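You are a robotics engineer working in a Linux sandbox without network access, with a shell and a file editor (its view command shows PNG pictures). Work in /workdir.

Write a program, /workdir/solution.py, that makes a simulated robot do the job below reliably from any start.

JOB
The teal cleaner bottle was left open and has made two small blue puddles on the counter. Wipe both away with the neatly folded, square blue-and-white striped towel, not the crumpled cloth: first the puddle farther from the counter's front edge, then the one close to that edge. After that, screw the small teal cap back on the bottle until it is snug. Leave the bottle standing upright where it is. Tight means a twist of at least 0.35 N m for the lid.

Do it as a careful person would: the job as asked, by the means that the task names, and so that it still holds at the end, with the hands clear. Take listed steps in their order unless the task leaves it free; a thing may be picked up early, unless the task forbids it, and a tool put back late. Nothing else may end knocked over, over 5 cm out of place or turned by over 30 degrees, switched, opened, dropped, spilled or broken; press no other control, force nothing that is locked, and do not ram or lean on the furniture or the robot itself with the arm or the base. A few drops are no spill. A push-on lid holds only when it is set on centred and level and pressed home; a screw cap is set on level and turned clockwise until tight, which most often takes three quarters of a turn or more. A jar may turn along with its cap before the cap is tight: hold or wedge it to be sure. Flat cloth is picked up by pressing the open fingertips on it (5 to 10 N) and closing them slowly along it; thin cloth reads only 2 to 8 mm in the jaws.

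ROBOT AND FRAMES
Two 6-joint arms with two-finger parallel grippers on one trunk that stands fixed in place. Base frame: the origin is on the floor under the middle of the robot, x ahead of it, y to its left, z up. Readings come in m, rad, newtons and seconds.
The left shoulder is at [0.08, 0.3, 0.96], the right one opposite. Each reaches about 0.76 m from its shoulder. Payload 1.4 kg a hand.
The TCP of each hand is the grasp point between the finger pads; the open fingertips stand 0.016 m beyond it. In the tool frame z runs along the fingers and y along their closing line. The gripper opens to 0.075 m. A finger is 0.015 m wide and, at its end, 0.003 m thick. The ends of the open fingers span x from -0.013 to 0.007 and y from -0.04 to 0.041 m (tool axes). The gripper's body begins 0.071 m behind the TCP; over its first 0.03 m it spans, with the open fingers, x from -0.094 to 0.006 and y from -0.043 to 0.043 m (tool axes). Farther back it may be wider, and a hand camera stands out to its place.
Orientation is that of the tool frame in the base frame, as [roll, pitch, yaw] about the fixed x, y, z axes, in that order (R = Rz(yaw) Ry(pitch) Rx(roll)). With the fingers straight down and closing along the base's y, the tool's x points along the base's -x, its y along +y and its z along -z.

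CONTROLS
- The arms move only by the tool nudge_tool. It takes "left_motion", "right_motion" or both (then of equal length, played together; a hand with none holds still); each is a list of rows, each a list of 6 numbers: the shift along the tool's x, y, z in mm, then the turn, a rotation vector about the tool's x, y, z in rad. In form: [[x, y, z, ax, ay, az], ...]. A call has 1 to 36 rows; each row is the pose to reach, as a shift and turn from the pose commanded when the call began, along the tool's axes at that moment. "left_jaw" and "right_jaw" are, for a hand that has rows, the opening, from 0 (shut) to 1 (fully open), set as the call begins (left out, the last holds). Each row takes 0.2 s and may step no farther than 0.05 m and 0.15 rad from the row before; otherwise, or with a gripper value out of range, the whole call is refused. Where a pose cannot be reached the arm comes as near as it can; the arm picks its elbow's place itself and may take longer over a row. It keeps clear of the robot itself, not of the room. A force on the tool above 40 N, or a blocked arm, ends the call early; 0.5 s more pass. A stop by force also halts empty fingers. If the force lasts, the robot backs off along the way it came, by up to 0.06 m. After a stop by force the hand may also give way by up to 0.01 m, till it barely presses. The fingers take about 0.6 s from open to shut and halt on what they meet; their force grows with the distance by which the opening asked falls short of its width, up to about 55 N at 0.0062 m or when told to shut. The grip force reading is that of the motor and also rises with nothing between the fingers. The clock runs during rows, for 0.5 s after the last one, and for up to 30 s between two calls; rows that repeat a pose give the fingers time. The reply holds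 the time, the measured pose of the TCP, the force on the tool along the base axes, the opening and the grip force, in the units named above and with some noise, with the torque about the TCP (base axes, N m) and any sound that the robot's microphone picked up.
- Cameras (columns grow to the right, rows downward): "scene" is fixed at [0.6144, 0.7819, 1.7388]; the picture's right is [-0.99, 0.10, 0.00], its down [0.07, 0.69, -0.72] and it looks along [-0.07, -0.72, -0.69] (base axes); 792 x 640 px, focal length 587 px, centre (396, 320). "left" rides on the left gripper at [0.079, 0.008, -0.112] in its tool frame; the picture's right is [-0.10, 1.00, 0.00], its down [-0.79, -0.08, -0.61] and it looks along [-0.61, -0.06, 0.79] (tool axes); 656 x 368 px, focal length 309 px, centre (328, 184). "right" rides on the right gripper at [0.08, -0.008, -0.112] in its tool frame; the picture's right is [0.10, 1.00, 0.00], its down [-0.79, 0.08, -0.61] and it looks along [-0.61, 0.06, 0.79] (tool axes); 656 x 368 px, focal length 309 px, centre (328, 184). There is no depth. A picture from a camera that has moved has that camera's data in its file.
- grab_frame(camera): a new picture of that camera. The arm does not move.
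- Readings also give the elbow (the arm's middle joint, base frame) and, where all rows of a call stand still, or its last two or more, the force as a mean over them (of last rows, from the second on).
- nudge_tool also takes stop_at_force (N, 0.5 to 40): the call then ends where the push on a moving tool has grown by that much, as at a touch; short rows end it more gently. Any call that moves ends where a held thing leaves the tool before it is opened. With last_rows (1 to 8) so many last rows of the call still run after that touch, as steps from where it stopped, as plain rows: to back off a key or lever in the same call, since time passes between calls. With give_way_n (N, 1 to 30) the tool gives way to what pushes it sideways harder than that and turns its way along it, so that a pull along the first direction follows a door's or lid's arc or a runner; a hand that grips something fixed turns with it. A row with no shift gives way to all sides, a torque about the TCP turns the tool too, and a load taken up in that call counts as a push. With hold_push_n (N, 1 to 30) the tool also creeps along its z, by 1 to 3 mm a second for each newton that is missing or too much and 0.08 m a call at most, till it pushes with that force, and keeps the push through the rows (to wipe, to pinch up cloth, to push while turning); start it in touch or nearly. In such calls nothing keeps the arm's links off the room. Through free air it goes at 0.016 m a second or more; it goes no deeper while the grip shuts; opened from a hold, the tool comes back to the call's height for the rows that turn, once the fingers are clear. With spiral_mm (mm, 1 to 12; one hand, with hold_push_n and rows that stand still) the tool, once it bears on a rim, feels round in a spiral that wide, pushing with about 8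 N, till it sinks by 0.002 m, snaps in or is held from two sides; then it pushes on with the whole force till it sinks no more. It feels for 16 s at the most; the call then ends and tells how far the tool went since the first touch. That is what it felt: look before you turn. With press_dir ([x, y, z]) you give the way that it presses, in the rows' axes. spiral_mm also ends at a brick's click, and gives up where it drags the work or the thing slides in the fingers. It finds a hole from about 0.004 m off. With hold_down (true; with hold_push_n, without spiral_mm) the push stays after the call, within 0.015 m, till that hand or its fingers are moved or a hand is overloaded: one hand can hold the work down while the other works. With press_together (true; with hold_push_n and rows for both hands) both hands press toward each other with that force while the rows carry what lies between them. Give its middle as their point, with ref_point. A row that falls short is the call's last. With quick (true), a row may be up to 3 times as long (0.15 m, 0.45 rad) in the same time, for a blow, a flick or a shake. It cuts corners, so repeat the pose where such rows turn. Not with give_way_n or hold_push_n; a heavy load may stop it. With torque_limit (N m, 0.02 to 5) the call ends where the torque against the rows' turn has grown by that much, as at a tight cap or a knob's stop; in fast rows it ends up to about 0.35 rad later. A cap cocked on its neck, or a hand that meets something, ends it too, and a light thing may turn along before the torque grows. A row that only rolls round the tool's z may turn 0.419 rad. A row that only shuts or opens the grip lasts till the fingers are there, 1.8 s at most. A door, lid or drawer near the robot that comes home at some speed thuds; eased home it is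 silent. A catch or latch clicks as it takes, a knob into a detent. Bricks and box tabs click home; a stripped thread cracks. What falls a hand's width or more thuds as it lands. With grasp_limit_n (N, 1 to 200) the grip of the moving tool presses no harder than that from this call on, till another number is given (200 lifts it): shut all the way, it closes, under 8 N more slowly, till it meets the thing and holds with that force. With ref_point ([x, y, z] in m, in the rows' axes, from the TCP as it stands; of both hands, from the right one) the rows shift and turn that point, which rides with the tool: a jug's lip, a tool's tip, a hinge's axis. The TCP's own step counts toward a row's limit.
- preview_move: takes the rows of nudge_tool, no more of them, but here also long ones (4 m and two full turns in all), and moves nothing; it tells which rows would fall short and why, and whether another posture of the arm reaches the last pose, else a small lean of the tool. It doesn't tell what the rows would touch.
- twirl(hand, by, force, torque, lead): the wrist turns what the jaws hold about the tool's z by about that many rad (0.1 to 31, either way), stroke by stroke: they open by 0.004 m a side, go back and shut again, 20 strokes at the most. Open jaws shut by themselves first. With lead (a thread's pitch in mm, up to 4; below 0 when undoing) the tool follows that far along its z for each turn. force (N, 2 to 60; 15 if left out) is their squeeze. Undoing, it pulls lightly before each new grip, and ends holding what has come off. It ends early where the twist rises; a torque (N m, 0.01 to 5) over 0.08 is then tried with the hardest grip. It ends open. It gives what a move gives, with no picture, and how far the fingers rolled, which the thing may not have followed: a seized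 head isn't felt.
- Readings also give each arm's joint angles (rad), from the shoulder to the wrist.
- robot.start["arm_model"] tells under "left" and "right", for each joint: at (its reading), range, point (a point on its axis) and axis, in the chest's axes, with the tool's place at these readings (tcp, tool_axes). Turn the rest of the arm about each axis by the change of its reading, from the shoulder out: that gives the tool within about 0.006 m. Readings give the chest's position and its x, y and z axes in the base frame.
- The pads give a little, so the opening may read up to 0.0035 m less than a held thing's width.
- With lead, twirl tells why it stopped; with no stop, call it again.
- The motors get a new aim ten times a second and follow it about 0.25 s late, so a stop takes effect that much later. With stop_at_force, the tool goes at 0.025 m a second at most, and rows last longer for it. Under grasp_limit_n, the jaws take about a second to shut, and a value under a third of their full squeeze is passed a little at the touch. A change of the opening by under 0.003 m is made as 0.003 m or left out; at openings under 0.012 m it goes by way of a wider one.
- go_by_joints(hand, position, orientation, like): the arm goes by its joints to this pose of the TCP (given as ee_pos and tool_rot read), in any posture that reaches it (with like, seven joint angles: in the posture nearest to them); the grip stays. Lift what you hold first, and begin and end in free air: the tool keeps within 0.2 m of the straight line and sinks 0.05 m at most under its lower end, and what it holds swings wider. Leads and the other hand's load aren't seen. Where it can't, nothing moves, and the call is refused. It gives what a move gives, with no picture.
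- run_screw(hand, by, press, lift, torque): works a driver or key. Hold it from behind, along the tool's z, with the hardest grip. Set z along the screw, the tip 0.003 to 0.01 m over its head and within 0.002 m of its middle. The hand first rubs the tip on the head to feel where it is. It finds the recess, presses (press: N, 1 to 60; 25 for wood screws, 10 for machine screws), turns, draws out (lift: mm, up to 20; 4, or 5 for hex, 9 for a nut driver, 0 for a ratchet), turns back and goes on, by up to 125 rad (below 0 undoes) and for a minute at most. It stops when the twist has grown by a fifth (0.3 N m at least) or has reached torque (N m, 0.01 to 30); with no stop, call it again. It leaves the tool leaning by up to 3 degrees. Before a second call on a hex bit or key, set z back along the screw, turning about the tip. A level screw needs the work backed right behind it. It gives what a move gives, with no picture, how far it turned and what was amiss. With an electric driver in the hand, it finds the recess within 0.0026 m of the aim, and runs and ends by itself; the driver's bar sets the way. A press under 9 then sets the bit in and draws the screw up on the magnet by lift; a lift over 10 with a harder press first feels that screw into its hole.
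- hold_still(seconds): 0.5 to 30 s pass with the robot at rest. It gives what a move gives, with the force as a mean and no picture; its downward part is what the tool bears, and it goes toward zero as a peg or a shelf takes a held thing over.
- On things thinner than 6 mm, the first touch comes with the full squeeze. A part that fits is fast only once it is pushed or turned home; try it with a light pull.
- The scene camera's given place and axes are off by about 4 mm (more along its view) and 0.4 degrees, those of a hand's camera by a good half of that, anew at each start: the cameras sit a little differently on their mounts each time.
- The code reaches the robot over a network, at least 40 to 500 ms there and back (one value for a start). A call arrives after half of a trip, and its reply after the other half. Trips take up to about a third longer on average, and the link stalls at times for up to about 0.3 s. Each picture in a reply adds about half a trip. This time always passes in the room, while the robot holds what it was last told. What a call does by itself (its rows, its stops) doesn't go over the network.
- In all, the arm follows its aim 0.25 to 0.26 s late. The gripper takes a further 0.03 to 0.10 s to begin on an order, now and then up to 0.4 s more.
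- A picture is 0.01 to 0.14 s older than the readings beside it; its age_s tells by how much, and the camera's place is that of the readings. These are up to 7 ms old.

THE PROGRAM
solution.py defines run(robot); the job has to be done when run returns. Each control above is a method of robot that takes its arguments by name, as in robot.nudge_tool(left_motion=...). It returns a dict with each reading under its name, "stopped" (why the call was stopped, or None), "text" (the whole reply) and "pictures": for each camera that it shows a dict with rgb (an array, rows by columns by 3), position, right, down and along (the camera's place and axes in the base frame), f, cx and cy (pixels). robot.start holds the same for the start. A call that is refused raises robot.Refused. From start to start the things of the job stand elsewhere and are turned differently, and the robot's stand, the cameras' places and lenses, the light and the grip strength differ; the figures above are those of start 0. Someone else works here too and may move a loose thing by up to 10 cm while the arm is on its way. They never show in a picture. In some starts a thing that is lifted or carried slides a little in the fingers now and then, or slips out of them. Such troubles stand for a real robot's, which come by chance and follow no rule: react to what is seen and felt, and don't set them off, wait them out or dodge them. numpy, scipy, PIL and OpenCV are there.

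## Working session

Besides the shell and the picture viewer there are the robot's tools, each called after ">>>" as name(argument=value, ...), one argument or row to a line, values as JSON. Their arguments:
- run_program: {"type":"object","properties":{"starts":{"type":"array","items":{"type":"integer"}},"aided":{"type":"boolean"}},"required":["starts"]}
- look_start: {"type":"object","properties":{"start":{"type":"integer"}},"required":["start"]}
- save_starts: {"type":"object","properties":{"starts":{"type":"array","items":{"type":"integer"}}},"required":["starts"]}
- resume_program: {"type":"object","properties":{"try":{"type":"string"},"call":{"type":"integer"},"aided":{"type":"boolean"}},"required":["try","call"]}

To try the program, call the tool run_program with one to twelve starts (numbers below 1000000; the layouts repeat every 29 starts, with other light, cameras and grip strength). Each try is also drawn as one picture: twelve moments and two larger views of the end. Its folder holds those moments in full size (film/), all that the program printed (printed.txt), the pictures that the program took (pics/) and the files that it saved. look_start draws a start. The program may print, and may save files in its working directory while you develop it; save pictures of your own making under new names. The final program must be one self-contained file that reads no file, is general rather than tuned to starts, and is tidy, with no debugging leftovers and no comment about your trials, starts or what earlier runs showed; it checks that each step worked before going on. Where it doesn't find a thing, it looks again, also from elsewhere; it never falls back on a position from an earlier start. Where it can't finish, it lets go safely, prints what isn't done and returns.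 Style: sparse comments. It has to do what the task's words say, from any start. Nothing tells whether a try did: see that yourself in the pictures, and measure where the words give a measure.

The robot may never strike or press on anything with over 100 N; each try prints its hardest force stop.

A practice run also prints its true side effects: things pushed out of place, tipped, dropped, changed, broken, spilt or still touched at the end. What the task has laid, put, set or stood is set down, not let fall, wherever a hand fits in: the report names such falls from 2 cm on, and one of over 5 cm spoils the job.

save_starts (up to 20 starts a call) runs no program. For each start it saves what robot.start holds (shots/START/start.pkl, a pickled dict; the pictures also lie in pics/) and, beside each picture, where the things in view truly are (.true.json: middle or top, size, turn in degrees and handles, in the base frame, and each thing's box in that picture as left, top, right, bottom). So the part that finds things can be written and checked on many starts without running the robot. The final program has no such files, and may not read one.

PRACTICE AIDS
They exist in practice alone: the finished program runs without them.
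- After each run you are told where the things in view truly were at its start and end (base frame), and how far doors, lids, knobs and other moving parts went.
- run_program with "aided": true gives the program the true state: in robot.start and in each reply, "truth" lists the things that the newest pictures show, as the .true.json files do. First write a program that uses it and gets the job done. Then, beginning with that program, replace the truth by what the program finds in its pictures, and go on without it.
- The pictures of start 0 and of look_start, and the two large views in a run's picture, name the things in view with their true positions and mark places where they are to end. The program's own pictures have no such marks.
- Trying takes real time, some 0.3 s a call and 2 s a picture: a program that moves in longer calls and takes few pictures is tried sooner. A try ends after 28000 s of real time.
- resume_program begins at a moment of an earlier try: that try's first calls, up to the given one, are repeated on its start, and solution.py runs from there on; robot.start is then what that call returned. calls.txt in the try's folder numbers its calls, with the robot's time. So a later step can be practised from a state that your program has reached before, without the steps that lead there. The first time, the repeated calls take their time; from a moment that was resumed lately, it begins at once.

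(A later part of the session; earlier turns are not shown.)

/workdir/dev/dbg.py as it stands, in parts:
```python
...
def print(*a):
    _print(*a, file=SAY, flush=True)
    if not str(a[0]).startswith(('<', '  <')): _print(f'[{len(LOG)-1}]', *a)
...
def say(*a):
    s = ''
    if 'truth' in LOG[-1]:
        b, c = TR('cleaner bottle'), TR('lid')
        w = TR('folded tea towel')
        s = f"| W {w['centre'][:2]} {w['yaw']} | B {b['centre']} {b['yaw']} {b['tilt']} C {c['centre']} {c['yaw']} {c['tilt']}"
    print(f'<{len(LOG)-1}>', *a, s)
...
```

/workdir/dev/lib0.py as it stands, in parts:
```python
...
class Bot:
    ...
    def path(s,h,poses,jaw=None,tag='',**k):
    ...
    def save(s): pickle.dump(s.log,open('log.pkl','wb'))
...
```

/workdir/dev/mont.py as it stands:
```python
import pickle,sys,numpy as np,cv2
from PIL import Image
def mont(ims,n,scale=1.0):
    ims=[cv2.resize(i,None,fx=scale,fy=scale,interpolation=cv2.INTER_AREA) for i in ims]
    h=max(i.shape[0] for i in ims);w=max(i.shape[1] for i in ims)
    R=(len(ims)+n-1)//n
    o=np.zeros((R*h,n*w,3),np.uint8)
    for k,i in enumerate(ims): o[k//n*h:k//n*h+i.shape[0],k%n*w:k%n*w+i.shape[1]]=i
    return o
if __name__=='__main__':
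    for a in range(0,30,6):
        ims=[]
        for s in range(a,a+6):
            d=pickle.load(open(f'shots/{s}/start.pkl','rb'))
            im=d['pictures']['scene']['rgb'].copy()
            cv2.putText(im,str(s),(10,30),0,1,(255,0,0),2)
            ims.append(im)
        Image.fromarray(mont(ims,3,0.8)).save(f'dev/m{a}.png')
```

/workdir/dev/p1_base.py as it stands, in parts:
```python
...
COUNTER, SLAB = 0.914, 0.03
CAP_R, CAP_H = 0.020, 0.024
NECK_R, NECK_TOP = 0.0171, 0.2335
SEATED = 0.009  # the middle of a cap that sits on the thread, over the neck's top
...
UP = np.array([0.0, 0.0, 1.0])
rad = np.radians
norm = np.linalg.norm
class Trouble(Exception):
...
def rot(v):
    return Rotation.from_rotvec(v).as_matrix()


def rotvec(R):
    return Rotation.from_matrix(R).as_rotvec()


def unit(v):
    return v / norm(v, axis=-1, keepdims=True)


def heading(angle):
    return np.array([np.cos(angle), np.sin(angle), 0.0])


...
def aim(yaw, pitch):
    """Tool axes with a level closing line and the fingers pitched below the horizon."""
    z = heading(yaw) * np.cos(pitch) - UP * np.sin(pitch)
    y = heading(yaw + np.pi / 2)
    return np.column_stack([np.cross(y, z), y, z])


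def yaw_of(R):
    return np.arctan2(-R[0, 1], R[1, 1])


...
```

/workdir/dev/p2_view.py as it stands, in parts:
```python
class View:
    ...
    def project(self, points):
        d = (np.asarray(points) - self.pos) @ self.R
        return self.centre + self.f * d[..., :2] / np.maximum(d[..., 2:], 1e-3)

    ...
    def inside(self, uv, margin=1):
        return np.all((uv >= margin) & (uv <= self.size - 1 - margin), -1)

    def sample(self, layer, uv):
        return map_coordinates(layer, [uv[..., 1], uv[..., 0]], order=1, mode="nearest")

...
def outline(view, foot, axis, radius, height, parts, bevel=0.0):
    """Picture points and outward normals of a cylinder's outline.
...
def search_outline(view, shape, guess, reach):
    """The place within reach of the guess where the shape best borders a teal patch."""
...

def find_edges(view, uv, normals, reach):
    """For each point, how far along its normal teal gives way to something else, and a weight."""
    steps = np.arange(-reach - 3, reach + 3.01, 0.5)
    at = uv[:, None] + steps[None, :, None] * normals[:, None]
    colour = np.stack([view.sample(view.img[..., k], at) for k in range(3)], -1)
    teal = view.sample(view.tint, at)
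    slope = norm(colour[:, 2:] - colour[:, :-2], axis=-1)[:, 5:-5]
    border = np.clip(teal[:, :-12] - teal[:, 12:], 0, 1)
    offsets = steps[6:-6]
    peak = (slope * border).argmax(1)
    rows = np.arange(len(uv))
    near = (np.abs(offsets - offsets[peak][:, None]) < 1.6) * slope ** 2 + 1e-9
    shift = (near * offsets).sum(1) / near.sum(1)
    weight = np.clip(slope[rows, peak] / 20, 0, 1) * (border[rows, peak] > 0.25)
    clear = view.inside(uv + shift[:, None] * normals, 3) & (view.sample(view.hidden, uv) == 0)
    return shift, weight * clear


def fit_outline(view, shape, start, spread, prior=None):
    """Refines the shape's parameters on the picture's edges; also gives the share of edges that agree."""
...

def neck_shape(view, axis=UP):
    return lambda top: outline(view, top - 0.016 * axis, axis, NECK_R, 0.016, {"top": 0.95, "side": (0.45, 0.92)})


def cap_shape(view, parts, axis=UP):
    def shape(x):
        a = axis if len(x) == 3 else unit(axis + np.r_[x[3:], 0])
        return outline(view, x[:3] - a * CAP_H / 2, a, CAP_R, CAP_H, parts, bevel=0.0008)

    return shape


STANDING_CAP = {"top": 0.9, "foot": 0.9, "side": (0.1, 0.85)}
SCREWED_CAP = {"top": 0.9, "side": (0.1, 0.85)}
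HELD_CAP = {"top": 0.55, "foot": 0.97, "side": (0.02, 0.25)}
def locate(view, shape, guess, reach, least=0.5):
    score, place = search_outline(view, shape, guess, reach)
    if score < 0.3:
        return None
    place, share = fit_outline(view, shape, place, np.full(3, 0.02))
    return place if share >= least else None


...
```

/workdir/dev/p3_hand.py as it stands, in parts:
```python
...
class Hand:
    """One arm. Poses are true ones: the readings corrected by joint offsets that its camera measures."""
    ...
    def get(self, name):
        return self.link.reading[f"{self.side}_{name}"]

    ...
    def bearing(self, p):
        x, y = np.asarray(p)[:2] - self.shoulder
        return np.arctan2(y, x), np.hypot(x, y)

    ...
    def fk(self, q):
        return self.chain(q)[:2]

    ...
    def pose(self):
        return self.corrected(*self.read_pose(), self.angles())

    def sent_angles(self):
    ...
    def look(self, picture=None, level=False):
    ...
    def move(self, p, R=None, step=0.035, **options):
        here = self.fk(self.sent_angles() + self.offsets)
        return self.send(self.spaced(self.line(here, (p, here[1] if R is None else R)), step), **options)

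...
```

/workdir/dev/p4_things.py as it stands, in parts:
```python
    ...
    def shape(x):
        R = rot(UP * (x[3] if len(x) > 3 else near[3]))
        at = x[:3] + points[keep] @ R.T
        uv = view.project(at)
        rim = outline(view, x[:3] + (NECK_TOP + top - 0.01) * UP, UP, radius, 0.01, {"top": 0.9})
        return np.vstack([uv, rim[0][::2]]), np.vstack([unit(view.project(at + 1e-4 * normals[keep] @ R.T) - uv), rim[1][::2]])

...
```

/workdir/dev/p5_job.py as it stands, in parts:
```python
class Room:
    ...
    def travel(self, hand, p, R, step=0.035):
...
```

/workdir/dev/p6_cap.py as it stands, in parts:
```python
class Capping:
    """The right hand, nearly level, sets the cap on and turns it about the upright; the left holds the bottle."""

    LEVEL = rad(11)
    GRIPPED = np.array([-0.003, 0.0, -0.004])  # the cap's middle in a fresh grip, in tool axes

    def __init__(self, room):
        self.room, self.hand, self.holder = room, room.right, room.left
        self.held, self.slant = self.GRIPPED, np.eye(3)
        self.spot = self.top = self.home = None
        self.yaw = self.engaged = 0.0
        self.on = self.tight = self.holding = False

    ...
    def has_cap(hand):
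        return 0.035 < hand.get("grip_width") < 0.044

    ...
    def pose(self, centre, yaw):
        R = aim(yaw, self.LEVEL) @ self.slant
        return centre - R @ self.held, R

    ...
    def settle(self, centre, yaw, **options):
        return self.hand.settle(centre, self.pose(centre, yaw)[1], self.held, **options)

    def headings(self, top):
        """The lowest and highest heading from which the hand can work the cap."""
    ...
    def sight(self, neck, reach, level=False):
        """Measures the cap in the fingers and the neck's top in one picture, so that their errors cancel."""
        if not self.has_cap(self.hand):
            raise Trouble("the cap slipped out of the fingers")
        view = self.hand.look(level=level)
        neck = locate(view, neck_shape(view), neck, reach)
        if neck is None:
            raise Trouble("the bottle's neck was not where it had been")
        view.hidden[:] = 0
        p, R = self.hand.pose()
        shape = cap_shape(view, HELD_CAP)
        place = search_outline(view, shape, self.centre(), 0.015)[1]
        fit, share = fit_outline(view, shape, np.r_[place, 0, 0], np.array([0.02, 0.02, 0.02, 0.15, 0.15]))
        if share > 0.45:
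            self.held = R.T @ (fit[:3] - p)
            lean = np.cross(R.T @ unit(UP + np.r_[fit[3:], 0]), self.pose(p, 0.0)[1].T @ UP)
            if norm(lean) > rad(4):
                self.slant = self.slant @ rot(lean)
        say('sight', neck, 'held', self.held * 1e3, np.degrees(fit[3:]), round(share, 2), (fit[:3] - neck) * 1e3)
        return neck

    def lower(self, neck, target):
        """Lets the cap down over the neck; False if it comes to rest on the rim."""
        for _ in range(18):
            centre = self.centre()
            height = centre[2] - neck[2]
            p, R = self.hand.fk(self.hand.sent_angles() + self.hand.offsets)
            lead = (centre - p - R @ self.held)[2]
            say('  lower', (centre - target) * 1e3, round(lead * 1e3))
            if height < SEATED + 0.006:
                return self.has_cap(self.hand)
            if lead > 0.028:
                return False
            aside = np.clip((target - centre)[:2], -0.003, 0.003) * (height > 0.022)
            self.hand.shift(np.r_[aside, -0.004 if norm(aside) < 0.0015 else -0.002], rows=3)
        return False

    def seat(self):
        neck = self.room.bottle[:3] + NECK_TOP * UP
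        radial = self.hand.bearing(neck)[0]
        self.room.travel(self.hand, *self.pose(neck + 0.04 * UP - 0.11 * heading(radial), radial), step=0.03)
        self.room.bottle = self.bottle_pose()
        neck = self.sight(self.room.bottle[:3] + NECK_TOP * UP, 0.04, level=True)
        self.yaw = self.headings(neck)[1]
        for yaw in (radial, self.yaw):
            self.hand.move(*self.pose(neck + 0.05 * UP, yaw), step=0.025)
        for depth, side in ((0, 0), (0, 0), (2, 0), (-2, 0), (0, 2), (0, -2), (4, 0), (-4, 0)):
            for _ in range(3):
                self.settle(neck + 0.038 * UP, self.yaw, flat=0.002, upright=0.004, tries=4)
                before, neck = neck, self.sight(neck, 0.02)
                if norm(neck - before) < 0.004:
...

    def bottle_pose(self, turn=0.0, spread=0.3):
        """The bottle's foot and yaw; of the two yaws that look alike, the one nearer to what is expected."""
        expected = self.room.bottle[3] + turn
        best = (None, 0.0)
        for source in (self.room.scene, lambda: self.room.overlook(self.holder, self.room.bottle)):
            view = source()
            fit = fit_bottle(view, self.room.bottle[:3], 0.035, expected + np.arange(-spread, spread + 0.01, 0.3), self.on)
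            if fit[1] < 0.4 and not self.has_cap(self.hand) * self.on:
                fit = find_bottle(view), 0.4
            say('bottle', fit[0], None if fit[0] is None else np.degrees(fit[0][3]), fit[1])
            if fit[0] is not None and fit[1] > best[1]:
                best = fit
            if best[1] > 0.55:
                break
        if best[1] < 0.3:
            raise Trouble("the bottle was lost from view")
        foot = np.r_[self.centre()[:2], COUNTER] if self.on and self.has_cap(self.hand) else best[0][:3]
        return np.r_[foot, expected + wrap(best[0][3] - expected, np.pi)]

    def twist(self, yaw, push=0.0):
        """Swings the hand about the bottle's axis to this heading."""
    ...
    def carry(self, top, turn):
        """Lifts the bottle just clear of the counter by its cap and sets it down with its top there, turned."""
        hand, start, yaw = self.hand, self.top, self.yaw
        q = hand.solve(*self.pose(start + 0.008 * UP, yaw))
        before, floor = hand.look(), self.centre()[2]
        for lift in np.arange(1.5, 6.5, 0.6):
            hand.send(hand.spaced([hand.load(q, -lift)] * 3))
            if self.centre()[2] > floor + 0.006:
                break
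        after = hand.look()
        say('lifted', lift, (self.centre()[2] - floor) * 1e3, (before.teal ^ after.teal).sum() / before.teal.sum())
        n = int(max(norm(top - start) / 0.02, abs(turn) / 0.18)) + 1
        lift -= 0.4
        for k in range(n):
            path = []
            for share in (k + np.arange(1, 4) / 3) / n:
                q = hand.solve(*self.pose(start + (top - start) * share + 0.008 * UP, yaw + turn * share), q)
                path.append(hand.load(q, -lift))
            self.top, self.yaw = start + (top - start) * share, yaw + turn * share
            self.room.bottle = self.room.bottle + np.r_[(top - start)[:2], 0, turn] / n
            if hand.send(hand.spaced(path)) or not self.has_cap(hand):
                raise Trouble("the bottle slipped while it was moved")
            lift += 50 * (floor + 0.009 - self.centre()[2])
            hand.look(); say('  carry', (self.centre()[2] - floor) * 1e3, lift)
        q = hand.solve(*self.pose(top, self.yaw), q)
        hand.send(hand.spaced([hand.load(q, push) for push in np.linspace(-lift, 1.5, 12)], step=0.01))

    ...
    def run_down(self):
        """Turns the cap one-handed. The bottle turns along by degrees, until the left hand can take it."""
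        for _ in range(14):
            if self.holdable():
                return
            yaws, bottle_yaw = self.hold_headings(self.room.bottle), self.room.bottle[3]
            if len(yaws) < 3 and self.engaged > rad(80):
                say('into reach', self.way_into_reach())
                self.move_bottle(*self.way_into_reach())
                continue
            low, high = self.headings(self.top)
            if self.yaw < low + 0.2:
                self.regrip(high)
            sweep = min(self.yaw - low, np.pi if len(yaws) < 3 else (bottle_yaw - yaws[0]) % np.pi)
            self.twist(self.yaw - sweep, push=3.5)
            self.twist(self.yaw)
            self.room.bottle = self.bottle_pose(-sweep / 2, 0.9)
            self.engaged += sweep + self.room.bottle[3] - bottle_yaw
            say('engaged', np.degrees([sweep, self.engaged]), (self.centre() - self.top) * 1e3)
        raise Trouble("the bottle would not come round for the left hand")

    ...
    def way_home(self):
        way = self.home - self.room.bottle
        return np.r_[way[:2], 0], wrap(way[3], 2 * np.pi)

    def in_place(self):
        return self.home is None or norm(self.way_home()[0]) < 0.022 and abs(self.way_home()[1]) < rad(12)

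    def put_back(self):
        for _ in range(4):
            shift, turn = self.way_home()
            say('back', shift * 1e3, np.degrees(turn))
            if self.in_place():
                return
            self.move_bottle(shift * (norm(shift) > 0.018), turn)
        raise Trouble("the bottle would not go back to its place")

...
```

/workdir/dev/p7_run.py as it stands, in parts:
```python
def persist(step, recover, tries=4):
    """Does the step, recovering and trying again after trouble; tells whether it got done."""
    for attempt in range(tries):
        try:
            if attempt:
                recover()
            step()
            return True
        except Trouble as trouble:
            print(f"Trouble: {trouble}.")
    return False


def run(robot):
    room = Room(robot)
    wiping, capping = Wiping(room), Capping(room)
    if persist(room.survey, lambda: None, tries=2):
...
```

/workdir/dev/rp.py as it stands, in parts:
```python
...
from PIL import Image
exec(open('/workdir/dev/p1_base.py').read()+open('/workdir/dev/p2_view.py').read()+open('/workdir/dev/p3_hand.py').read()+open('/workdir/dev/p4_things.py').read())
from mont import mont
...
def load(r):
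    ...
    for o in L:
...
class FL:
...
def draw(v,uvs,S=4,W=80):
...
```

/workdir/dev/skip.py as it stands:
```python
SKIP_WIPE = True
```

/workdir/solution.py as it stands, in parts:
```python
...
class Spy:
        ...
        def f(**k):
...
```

View /workdir/dev/v.png

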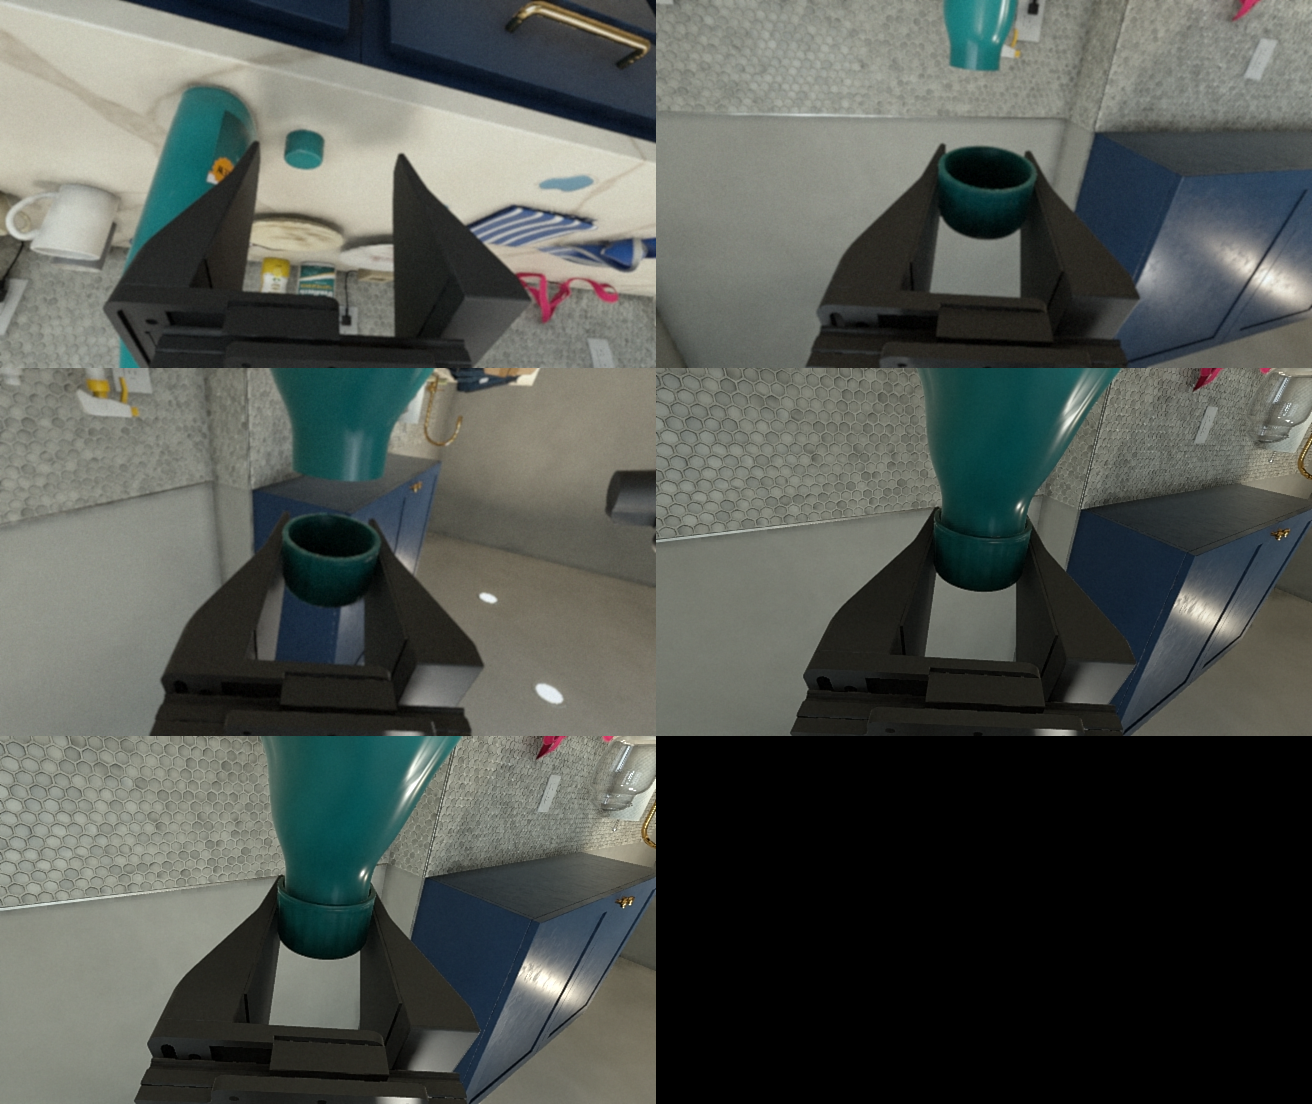

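```bash
cd /workdir/dev; cat > t10.py <<'E'
from rp import *
ims=[]
for r in ('018_start2','018_start12','018_start1/'):
  L=load(r)
  link=FL(L[0]);h=Hand(link,'right')
  for i,o in enumerate(L[:36]):
    if 'right_ee_pos' in o: link.reading=o
    if 'right' in o.get('pictures',{}):
        v=h.look(o['pictures']['right'],level=i<27)
        if i==26:
            v.hidden[:]=0
            p,R=h.pose();shape=cap_shape(v,HELD_CAP)
            place = search_outline(v, shape, p+R@[-0.003,0,-0.004], 0.015)[1]
            fit, share = fit_outline(v, shape, np.r_[place, 0, 0], np.array([0.02, 0.02, 0.02, 0.15, 0.15]))
            print(np.degrees(fit[3:]),share, v.f)
            a=np.linspace(0,2*np.pi,40)[:,None];ax=unit(UP+np.r_[fit[3:],0]);u=unit(np.cross(ax,[0,1,0]));w=np.cross(ax,u)
            ims.append(draw(v,[shape(fit)[0],v.project(fit[:3]-ax*CAP_H/2+CAP_R*(np.cos(a)*u+np.sin(a)*w))],S=4,W=64))
    p,R=h.pose()
    if 19<=i<=24: print(i,p,'roll',np.degrees(np.arcsin(R[2,1])).round(1),'pitch',np.degrees(np.arcsin(-R[2,2])).round(1),o['right_grip_width'],[(x['centre'],x['tilt']) for x in o.get('truth',[]) if x['name']=='lid'])
Image.fromarray(mont(ims,3,1)).save('v.png')
E
python3 t10.py
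```

```text
19 [ 0.5524 -0.082   0.9339] roll 0.6 pitch 10.4 0.0529 [([0.55, -0.08, 0.926], 0)]
20 [ 0.5519 -0.0832  0.9268] roll 0.6 pitch 10.4 0.0529 [([0.55, -0.08, 0.926], 0)]
21 [ 0.5516 -0.0827  0.9254] roll 0.8 pitch 10.2 0.0529 [([0.55, -0.08, 0.926], 0)]
22 [ 0.5517 -0.0831  0.9254] roll 0.7 pitch 10.1 0.0378 [([0.55, -0.077, 0.926], 0)]
23 [ 0.5459 -0.0838  0.9627] roll -0.7 pitch 11.7 0.0375 [([0.544, -0.079, 0.962], 6)]
24 [ 0.4432 -0.1859  1.1859] roll -0.1 pitch 10.8 0.0375 [([0.44, -0.181, 1.186], 5)]
[-0.8831 -0.1329] 0.9285714285714286 309.3
19 [ 0.5503 -0.0868  0.9329] roll 0.5 pitch 10.6 0.066 [([0.55, -0.08, 0.926], 0)]
20 [ 0.5473 -0.0872  0.9258] roll 0.5 pitch 10.6 0.066 [([0.55, -0.08, 0.926], 0)]
21 [ 0.5485 -0.0885  0.9253] roll 0.6 pitch 10.4 0.066 [([0.55, -0.08, 0.926], 0)]
22 [ 0.5489 -0.0888  0.9252] roll 0.7 pitch 10.0 0.0382 [([0.55, -0.08, 0.926], 0)]
23 [ 0.5427 -0.0897  0.9632] roll -0.5 pitch 11.9 0.0382 [([0.544, -0.083, 0.963], 2)]
24 [ 0.5143 -0.2774  1.1824] roll 0.1 pitch 11.8 0.0382 [([0.515, -0.269, 1.183], 2)]
[-0.7261  0.273 ] 0.9714285714285714 309.3
19 [ 0.5612 -0.0397  0.9337] roll 0.6 pitch 10.8 0.066 [([0.55, -0.03, 0.926], 0)]
20 [ 0.5604 -0.0417  0.9272] roll 0.7 pitch 10.6 0.066 [([0.55, -0.03, 0.926], 0)]
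21 [ 0.5606 -0.0419  0.925 ] roll 0.8 pitch 10.4 0.066 [([0.55, -0.03, 0.926], 0)]
22 [ 0.5606 -0.0427  0.9247] roll 0.6 pitch 10.3 0.0381 [([0.55, -0.033, 0.926], 0)]
23 [ 0.5553 -0.0437  0.9621] roll -0.7 pitch 12.1 0.0381 [([0.546, -0.036, 0.962], 2)]
24 [ 0.5457 -0.2427  1.1778] roll -0.1 pitch 11.7 0.0381 [([0.536, -0.234, 1.179], 2)]
[-1.5354 -0.0672] 1.0 309.3
```

View /workdir/dev/v.png

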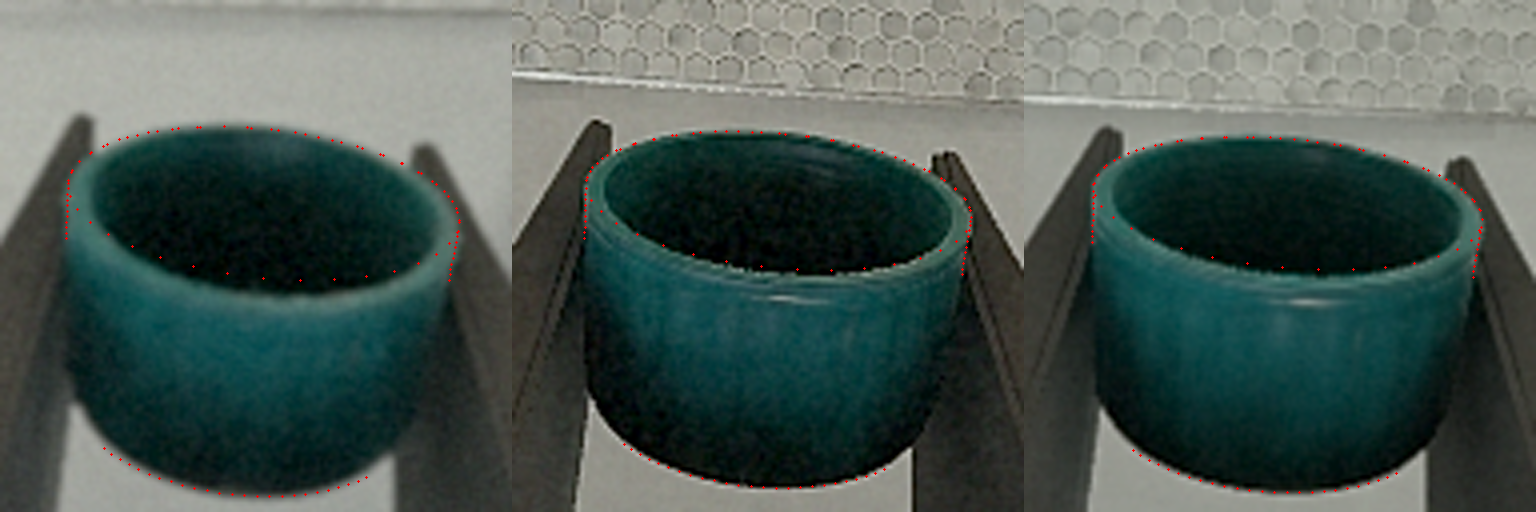

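```bash
cd /workdir/dev; python3 - <<'E'
s=open('p2_view.py').read()
old=s[s.index("def find_edges("):s.index("def neck_shape(")]
new='''def find_edges(view, layer, uv, normals, reach):
    """For each point, how far along its normal the layer falls off, and a weight."""
    steps = np.arange(-reach - 3, reach + 3.01, 0.5)
    at = uv[:, None] + steps[None, :, None] * normals[:, None]
    colour = np.stack([view.sample(view.img[..., k], at) for k in range(3)], -1)
    values = view.sample(layer, at)
    slope = norm(colour[:, 2:] - colour[:, :-2], axis=-1)[:, 5:-5]
    border = np.clip(values[:, :-12] - values[:, 12:], 0, 1)
    offsets = steps[6:-6]
    peak = (slope * border).argmax(1)
    rows = np.arange(len(uv))
    near = (np.abs(offsets - offsets[peak][:, None]) < 1.6) * slope ** 2 + 1e-9
    shift = (near * offsets).sum(1) / near.sum(1)
    weight = np.clip(slope[rows, peak] / 20, 0, 1) * (border[rows, peak] > 0.25)
    clear = view.inside(uv + shift[:, None] * normals, 3) & (view.sample(view.hidden, uv) == 0)
    return uv + shift[:, None] * normals, normals, weight * clear


def fit_outline(view, shape, start, spread, prior=None, hollow=None):
    """Refines the shape's parameters on the picture's edges; also gives the share of edges that agree.

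    hollow is a further shape along which light gives way to dark."""
    x = np.array(start, float)
    prior = start if prior is None else prior
    parts = [(shape, view.tint, 1)] + ([(hollow, np.log(view.img[..., 1] + 8), 2.5)] if hollow else [])
    for reach in (5, 3, 2.5):
        found = [find_edges(view, layer, *part(x), reach * wider) for part, layer, wider in parts]
        edges, normals, weight = (np.concatenate(column) for column in zip(*found))

        def off(y):
            return np.sum((np.vstack([part(y)[0] for part, _, _ in parts]) - edges) * normals, 1)

        x = least_squares(lambda y: np.r_[weight * off(y) / 0.4, (y - prior) / spread], x,
                          loss="soft_l1", x_scale=spread, max_nfev=12).x
    return x, np.mean((weight > 0.15) & (np.abs(off(x)) < 1.2))


'''
s=s.replace(old,new)
s=s.replace('''STANDING_CAP = {''','''def mouth_shape(view):
    """The near half of the opening of a cap that is seen from below."""
    def shape(x):
        axis = unit(UP + np.r_[x[3:], 0])
        uv, normals = outline(view, x[:3] - axis * (CAP_H / 2 + 0.01), axis, MOUTH_R, 0.01, {"top": 0.7})
        return uv, -normals

    return shape


STANDING_CAP = {''')
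open('p2_view.py','w').write(s)
s=open('p1_base.py').read()
s=s.replace("CAP_R, CAP_H = 0.020, 0.024","CAP_R, CAP_H, MOUTH_R = 0.020, 0.024, 0.018")
open('p1_base.py','w').write(s)
E
cat > t10.py <<'E'
from rp import *
import rp
ims=[]
for r in ('018_start2','018_start12','018_start1/','017','016','015','014'):
  try: L=load(r)
  except Exception as e: continue
  link=FL(L[0]);h=Hand(link,'right');n=0;Rg=None
  for i,o in enumerate(L):
    if 'right_ee_pos' in o: link.reading=o
    w=link.reading['right_grip_width']
    if w<0.04 and Rg is None: Rg=h.pose()[1]
    if w>0.045: Rg=None
    if 'right' in o.get('pictures',{}):
        v=h.look(o['pictures']['right'],level=n==0)
        T={x['name']:x for x in o.get('truth',[])}
        if not(0.035<w<0.04 and 'lid' in T and T['lid']['centre'][2]>1.17): continue
        n+=1
        if n>3: break
        v.hidden[:]=0
        p,R=h.pose();shape=cap_shape(v,HELD_CAP)
        place = search_outline(v, shape, p+R@[-0.003,0,-0.004], 0.015)[1]
        ax=R@Rg.T@UP
        out=f"{r} {i} true {T['lid']['tilt']} kin {np.degrees(ax[:2]).round(1)}"
        fit0, share = fit_outline(v, shape, np.r_[place, 0, 0], np.array([0.02, 0.02, 0.02, 0.15, 0.15]))
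        out+=f" old {np.degrees(fit0[3:]).round(1)} {share:.2f}"
        for mr in (0.017,0.018,0.019):
            rp.MOUTH_R=mr
            fit, share = fit_outline(v, shape, fit0, np.array([0.02, 0.02, 0.02, 0.15, 0.15]),hollow=mouth_shape(v))
            foot=lambda f:f[:3]-0.012*unit(UP+np.r_[f[3:],0])
            out+=f" | {np.degrees(fit[3:]).round(1)} {share:.2f} {((foot(fit)-foot(fit0))@rot(UP*yaw_of(R))*1e3).round(1)}"
            if mr==0.018 and n==1: ims.append(draw(v,[shape(fit)[0],mouth_shape(v)(fit)[0]],S=4,W=64))
        print(out)
Image.fromarray(mont(ims,3,0.8)).save('v.png')
E
python3 t10.py
```

```text
018_start2 26 true 5 kin [0.6 0.9] old [-0.9 -0.1] 0.93 | [6.1 2.6] 0.67 [2.8 0.4 2.7] | [4.6 1.8] 0.81 [2.4 0.4 2.2] | [3.1 1.1] 0.80 [2.  0.3 1.7]
018_start2 31 true 5 kin [0.3 1.1] old [2.  0.4] 0.83 | [4.4 6.4] 0.75 [1.5 0.2 1.7] | [3.7 4.9] 0.80 [1.2 0.1 1.3] | [3.  3.3] 0.83 [1.  0.  0.9]
018_start2 34 true 6 kin [0.5 1.1] old [ 2.3 -1.8] 0.87 | [4.8 6.4] 0.77 [1.5 0.1 1.8] | [4.  4.8] 0.81 [ 1.3 -0.   1.4] | [3.3 3.2] 0.84 [ 1.  -0.1  1. ]
018_start12 26 true 2 kin [1.8 0.5] old [-0.7  0.3] 0.97 | [3.6 0.7] 0.77 [1.9 0.2 1.6] | [2.2 0.6] 0.94 [1.4 0.2 1.1] | [0.9 0.4] 0.96 [0.9 0.1 0.7]
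018_start12 31 true 1 kin [0.7 1. ] old [-1.  -1.1] 0.99 | [1.8 2.2] 0.80 [2.  0.2 1.6] | [0.9 1.1] 0.97 [1.3 0.1 1.1] | [0.  0.2] 0.98 [0.8 0.  0.6]
018_start12 33 true 1 kin [0.9 1. ] old [-0.8 -1. ] 1.00 | [1.9 2.1] 0.81 [1.9 0.2 1.5] | [1.  1.2] 0.96 [1.3 0.1 1. ] | [0.1 0.2] 0.99 [0.7 0.  0.5]
018_start1/ 26 true 2 kin [1.6 0.5] old [-1.5 -0.1] 1.00 | [2.9 0.6] 0.80 [2.2 0.2 1.7] | [1.6 0.5] 0.96 [1.6 0.1 1.2] | [0.5 0.2] 1.00 [1.1 0.1 0.8]
018_start1/ 30 true 0 kin [-0.5  0.3] old [-2.6 -2.2] 1.00 | [0.1 1.2] 0.81 [2.2 0.3 1.8] | [-0.6  0.3] 0.98 [1.4 0.1 1.2] | [-1.2 -0.7] 0.98 [1.  0.1 0.8]
018_start1/ 80 true 2 kin [-2.1 -1.1] old [-0.  -3.2] 0.66 | [ 7.2 -3.4] 0.62 [-0.7 -0.2 -0.1] | [ 4.9 -2.6] 0.64 [-0.4 -0.2 -0.1] | [ 3.3 -2.2] 0.64 [-0.4 -0.2 -0.2]
017 101 true 2 kin [1.7 0.2] old [-0.3 -0. ] 0.96 | [3.6 0.1] 0.83 [1.6 0.1 1.4] | [ 2.4 -0. ] 0.92 [1.2 0.1 1. ] | [ 1. -0.] 0.96 [0.6 0.1 0.5]
017 107 true 1 kin [0.6 0.8] old [-0.8 -1.3] 1.00 | [2.  1.8] 0.82 [1.7 0.2 1.5] | [1.2 1. ] 0.98 [1.2 0.1 1.1] | [0.2 0. ] 0.98 [0.7 0.  0.6]
017 109 true 1 kin [0.1 0.9] old [-1.3 -1.2] 1.00 | [1.6 1.9] 0.81 [1.7 0.1 1.5] | [0.6 1.1] 0.96 [1.2 0.  1. ] | [-0.3  0.1] 0.98 [0.7 0.  0.6]
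```

View /workdir/dev/v.png

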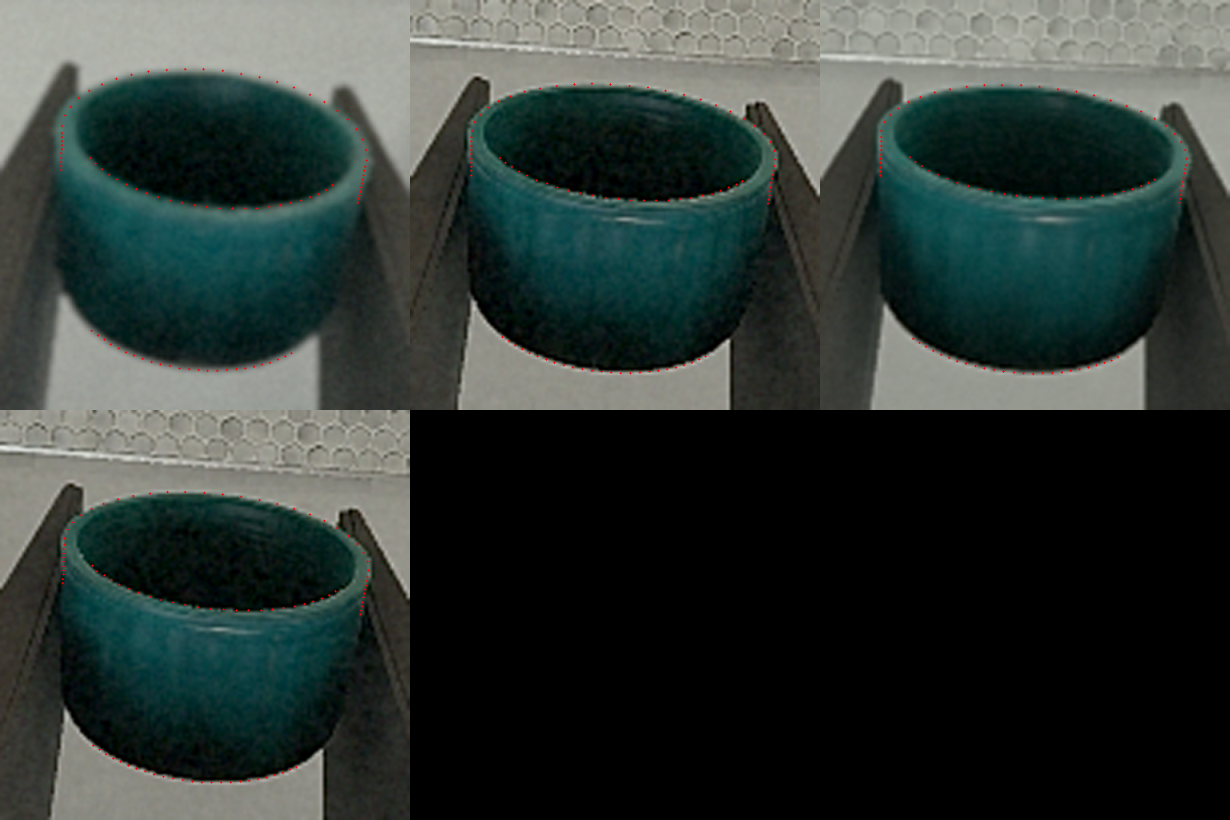

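```bash
cd /workdir/dev; cat > t11.py <<'E'
from rp import *
import rp,glob,os
D=[]
for d in sorted(glob.glob('/workdir/runs/01[0-9]*')):
  try: L=load(os.path.basename(d)+'/')
  except Exception as e: continue
  if 'arm_model' not in L[0]: continue
  link=FL(L[0]);h=Hand(link,'right');n=0
  for i,o in enumerate(L):
    if 'right_ee_pos' in o: link.reading=o
    w=link.reading['right_grip_width']
    if 'right' in o.get('pictures',{}):
        v=h.look(o['pictures']['right'],level=n==0)
        T={x['name']:x for x in o.get('truth',[])}
        if not(0.035<w<0.04 and 'lid' in T and 'cleaner bottle' in T and T['lid']['centre'][2]>1.176): continue
        n+=1
        rel=np.array(T['lid']['centre'])-np.r_[T['cleaner bottle']['centre'][:2],COUNTER+NECK_TOP]
        if norm(rel[:2])>0.02 or T['cleaner bottle']['tilt']>0: continue
        p,R=h.pose()
        c=p+R@[-0.003,0,-0.005]
        neck=locate(v,neck_shape(v),c-rel,0.015)
        if neck is None: continue
        v.hidden[:]=0
        D.append((os.path.basename(d),i,v,c,R,neck,rel,T['lid']['tilt']))
pickle.dump(D,open('sights.pkl','wb'))
E
python3 t11.py; cat > t12.py <<'E'
from rp import *
D=pickle.load(open('sights.pkl','rb'))
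for hh,bev,mr in ((0.024,0.0008,0.018),(0.024,0.002,0.018),(0.024,0.003,0.018),(0.023,0.0008,0.018),(0.023,0.0015,0.018)):
  E=[];import rp;rp.MOUTH_R=mr
  for name,i,v,c,R,neck,rel,tilt in D:
    def shape(x):
        a = UP if len(x) == 3 else unit(UP + np.r_[x[3:], 0])
        return outline(v, x[:3] - a * CAP_H / 2, a, CAP_R, hh, HELD_CAP, bevel=bev)
    place = search_outline(v, shape, c, 0.015)[1]
    fit, share = fit_outline(v, shape, np.r_[place,0,0], np.array([0.02, 0.02, 0.02, 0.15, 0.15]),hollow=mouth_shape(v))
    e=((fit[:3]-neck)-rel)@rot(UP*yaw_of(R))*1e3
    E.append(np.r_[e,np.degrees(norm(fit[3:]))-tilt,share])
    if bev==0.002: print(name,i,E[-1].round(2))
  print(hh,bev,np.mean(E,0),np.std(E,0))
E
python3 t12.py
```

```text
0.024 0.0008 [1.7546 0.1441 0.6877 0.5254 0.9135] [1.5352 0.3247 0.621  0.2555 0.0736]
017_start12 107 [ 1.84 -0.68  0.63 -0.32  0.99]
017_start12 109 [-0.55 -0.13  0.24 -0.51  1.  ]
017_start12 126 [ 0.49 -0.41  0.73 -0.5   0.99]
018_start1 30 [-1.21  0.33 -0.35  1.13  0.99]
018_start12 31 [ 0.58  0.23 -0.01 -0.29  0.99]
018_start12 33 [ 0.69  0.31  0.26 -0.21  0.99]
018_start2 31 [-2.27 -0.01 -0.91 -0.12  0.94]
018_start2 34 [-3.04 -0.17 -1.07 -0.99  0.92]
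018_start2 50 [-1.79 -0.02 -0.16 -0.81  0.92]
0.024 0.002 [-0.5845 -0.0611 -0.0707 -0.2926  0.9684] [1.5172 0.3162 0.589  0.5689 0.0329]
0.024 0.003 [-2.2216 -0.1989 -0.5232 -0.82    0.9579] [1.3565 0.2926 0.4748 1.0212 0.0211]
0.023 0.0008 [-0.4693 -0.0503 -0.0358 -0.2118  0.9661] [1.4258 0.3098 0.5757 0.5291 0.0462]
0.023 0.0015 [-1.6766 -0.1554 -0.3783 -0.6468  0.9731] [1.3594 0.3173 0.5275 0.8257 0.0277]
```

```bash
cd /workdir/dev; python3 - <<'E'
s=open('p2_view.py').read()
s=s.replace("bevel=0.0008","bevel=0.0016")
open('p2_view.py','w').write(s)
s=open('p6_cap.py').read()
def rep(a,b):
    global s
    assert s.count(a)==1,(s.count(a),a)
    s=s.replace(a,b)
def between(a,b,new):
    global s
    i=s.index(a);j=s.index(b,i)
    s=s[:i]+new+s[j:]
rep("    LEVEL = rad(11)\n","    LEVEL, DIP = rad(11), rad(7)\n")
rep("        self.yaw = self.engaged = 0.0\n","        self.yaw = self.dip = self.engaged = 0.0\n")
rep("R = aim(yaw, self.LEVEL) @ self.slant","R = aim(yaw, self.LEVEL + self.dip) @ self.slant")
between("        shape = cap_shape(view, HELD_CAP)\n","    def bottle_pose(",'''        shape = cap_shape(view, HELD_CAP)
        axis = R @ self.slant.T @ aim(0.0, self.LEVEL).T @ UP
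        fit = np.r_[search_outline(view, shape, self.centre(), 0.015)[1], axis[:2] / axis[2]]
        for _ in range(2):
            fit, share = fit_outline(view, shape, fit, np.array([0.02, 0.02, 0.02, 0.15, 0.15]), hollow=mouth_shape(view))
        if share > 0.55:
            self.held = R.T @ (fit[:3] - p)
            self.slant = rot(np.cross(R.T @ unit(UP + np.r_[fit[3:], 0]), aim(0.0, self.LEVEL).T @ UP))
        say('sight', neck, 'held', self.held * 1e3, np.degrees(rotvec(self.slant)).round(1), np.degrees(fit[3:]).round(1), round(share, 2), (fit[:3] - neck) * 1e3)
        return neck

    def hook(self, neck, ahead):
        """Lets the cap's dipped far edge down behind the neck and draws it back until the near edge drops too."""
        forward = heading(self.yaw)
        self.settle(neck + ahead * forward + 0.035 * UP, self.yaw, flat=0.001, upright=0.003, tries=5)
        before = 1.0
        for _ in range(18):
            centre = self.centre()
            height = centre[2] - neck[2]
            p, R = self.hand.fk(self.hand.sent_angles() + self.hand.offsets)
            say('  hook', (centre - neck) @ rot(UP * self.yaw) * 1e3, round((centre - p - R @ self.held)[2] * 1e3))
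            if height < 0.019:
                return self.has_cap(self.hand)
            resting = height < 0.0255 or height < 0.029 and before - height < 0.0007
            ahead, before = ahead - 0.0013 * resting, height
            if ahead < -0.007:
                break
            aside = np.clip((neck + ahead * forward - centre)[:2], -0.003, 0.003)
            self.hand.shift(np.r_[aside, -0.0015 if resting else -0.0035], rows=3)
        return False

    def seat(self):
        neck = self.room.bottle[:3] + NECK_TOP * UP
        radial, self.dip = self.hand.bearing(neck)[0], 0.0
        self.room.travel(self.hand, *self.pose(neck + 0.04 * UP - 0.11 * heading(radial), radial), step=0.03)
        self.room.bottle = self.bottle_pose()
        neck = self.sight(self.room.bottle[:3] + NECK_TOP * UP, 0.04, level=True)
        self.dip = self.DIP
        self.yaw = self.headings(neck)[1]
        for yaw in (radial, self.yaw):
            self.hand.move(*self.pose(neck + 0.05 * UP, yaw), step=0.025)
        for ahead in (0.004, 0.006, 0.004, 0.008):
            for _ in range(3):
                self.settle(neck + 0.003 * heading(self.yaw) + 0.039 * UP, self.yaw, flat=0.002, upright=0.004, tries=4)
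                before, neck = neck, self.sight(neck, 0.02)
                if norm(neck - before) < 0.004:
                    break
            if self.hook(neck, ahead):
                self.top = np.r_[(self.centre() + neck)[:2] / 2, neck[2] + SEATED]
                self.on, self.dip, self.engaged = True, 0.0, 0.0
                self.room.bottle[:2] = self.top[:2]
                if self.home is None:
                    self.home = self.room.bottle.copy()
                self.twist(self.yaw, push=2.0)
                say('seated', (self.centre() - self.top) * 1e3)
                return
            self.hand.shift(0.02 * UP)
            self.hand.move(*self.pose(neck + 0.044 * UP, self.yaw), step=0.012)
        raise Trouble("the cap would not go over the neck")

''')
rep("""        after = hand.look()
        say('lifted', lift, (self.centre()[2] - floor) * 1e3, (before.teal ^ after.teal).sum() / before.teal.sum())
""","""        followed = hand.look().teal.sum() / before.teal.sum()
        say('lifted', lift, (self.centre()[2] - floor) * 1e3, followed)
        if followed < 0.95 and not self.tight:
            self.engaged = 0.0
            self.twist(yaw, push=2.0)
            raise Trouble("the thread had not caught yet")
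""")
rep("        lift -= 0.4\n","")
rep("self.engaged > rad(80)","self.engaged > rad(95)")
rep("""            self.engaged += sweep + self.room.bottle[3] - bottle_yaw
""","""            dragged = bottle_yaw - self.room.bottle[3]
            self.engaged += (sweep - dragged) * (1.0 if dragged > rad(8) else 0.4)
""")
rep("norm(self.way_home()[0]) < 0.022","norm(self.way_home()[0]) < 0.025")
rep("norm(shift) > 0.018","norm(shift) > 0.02")
open('p6_cap.py','w').write(s)
E
./mk.sh p4_things.py p5_job.py p6_cap.py p7_run.py skip.py dbg.py
```

```text
(no output)
```

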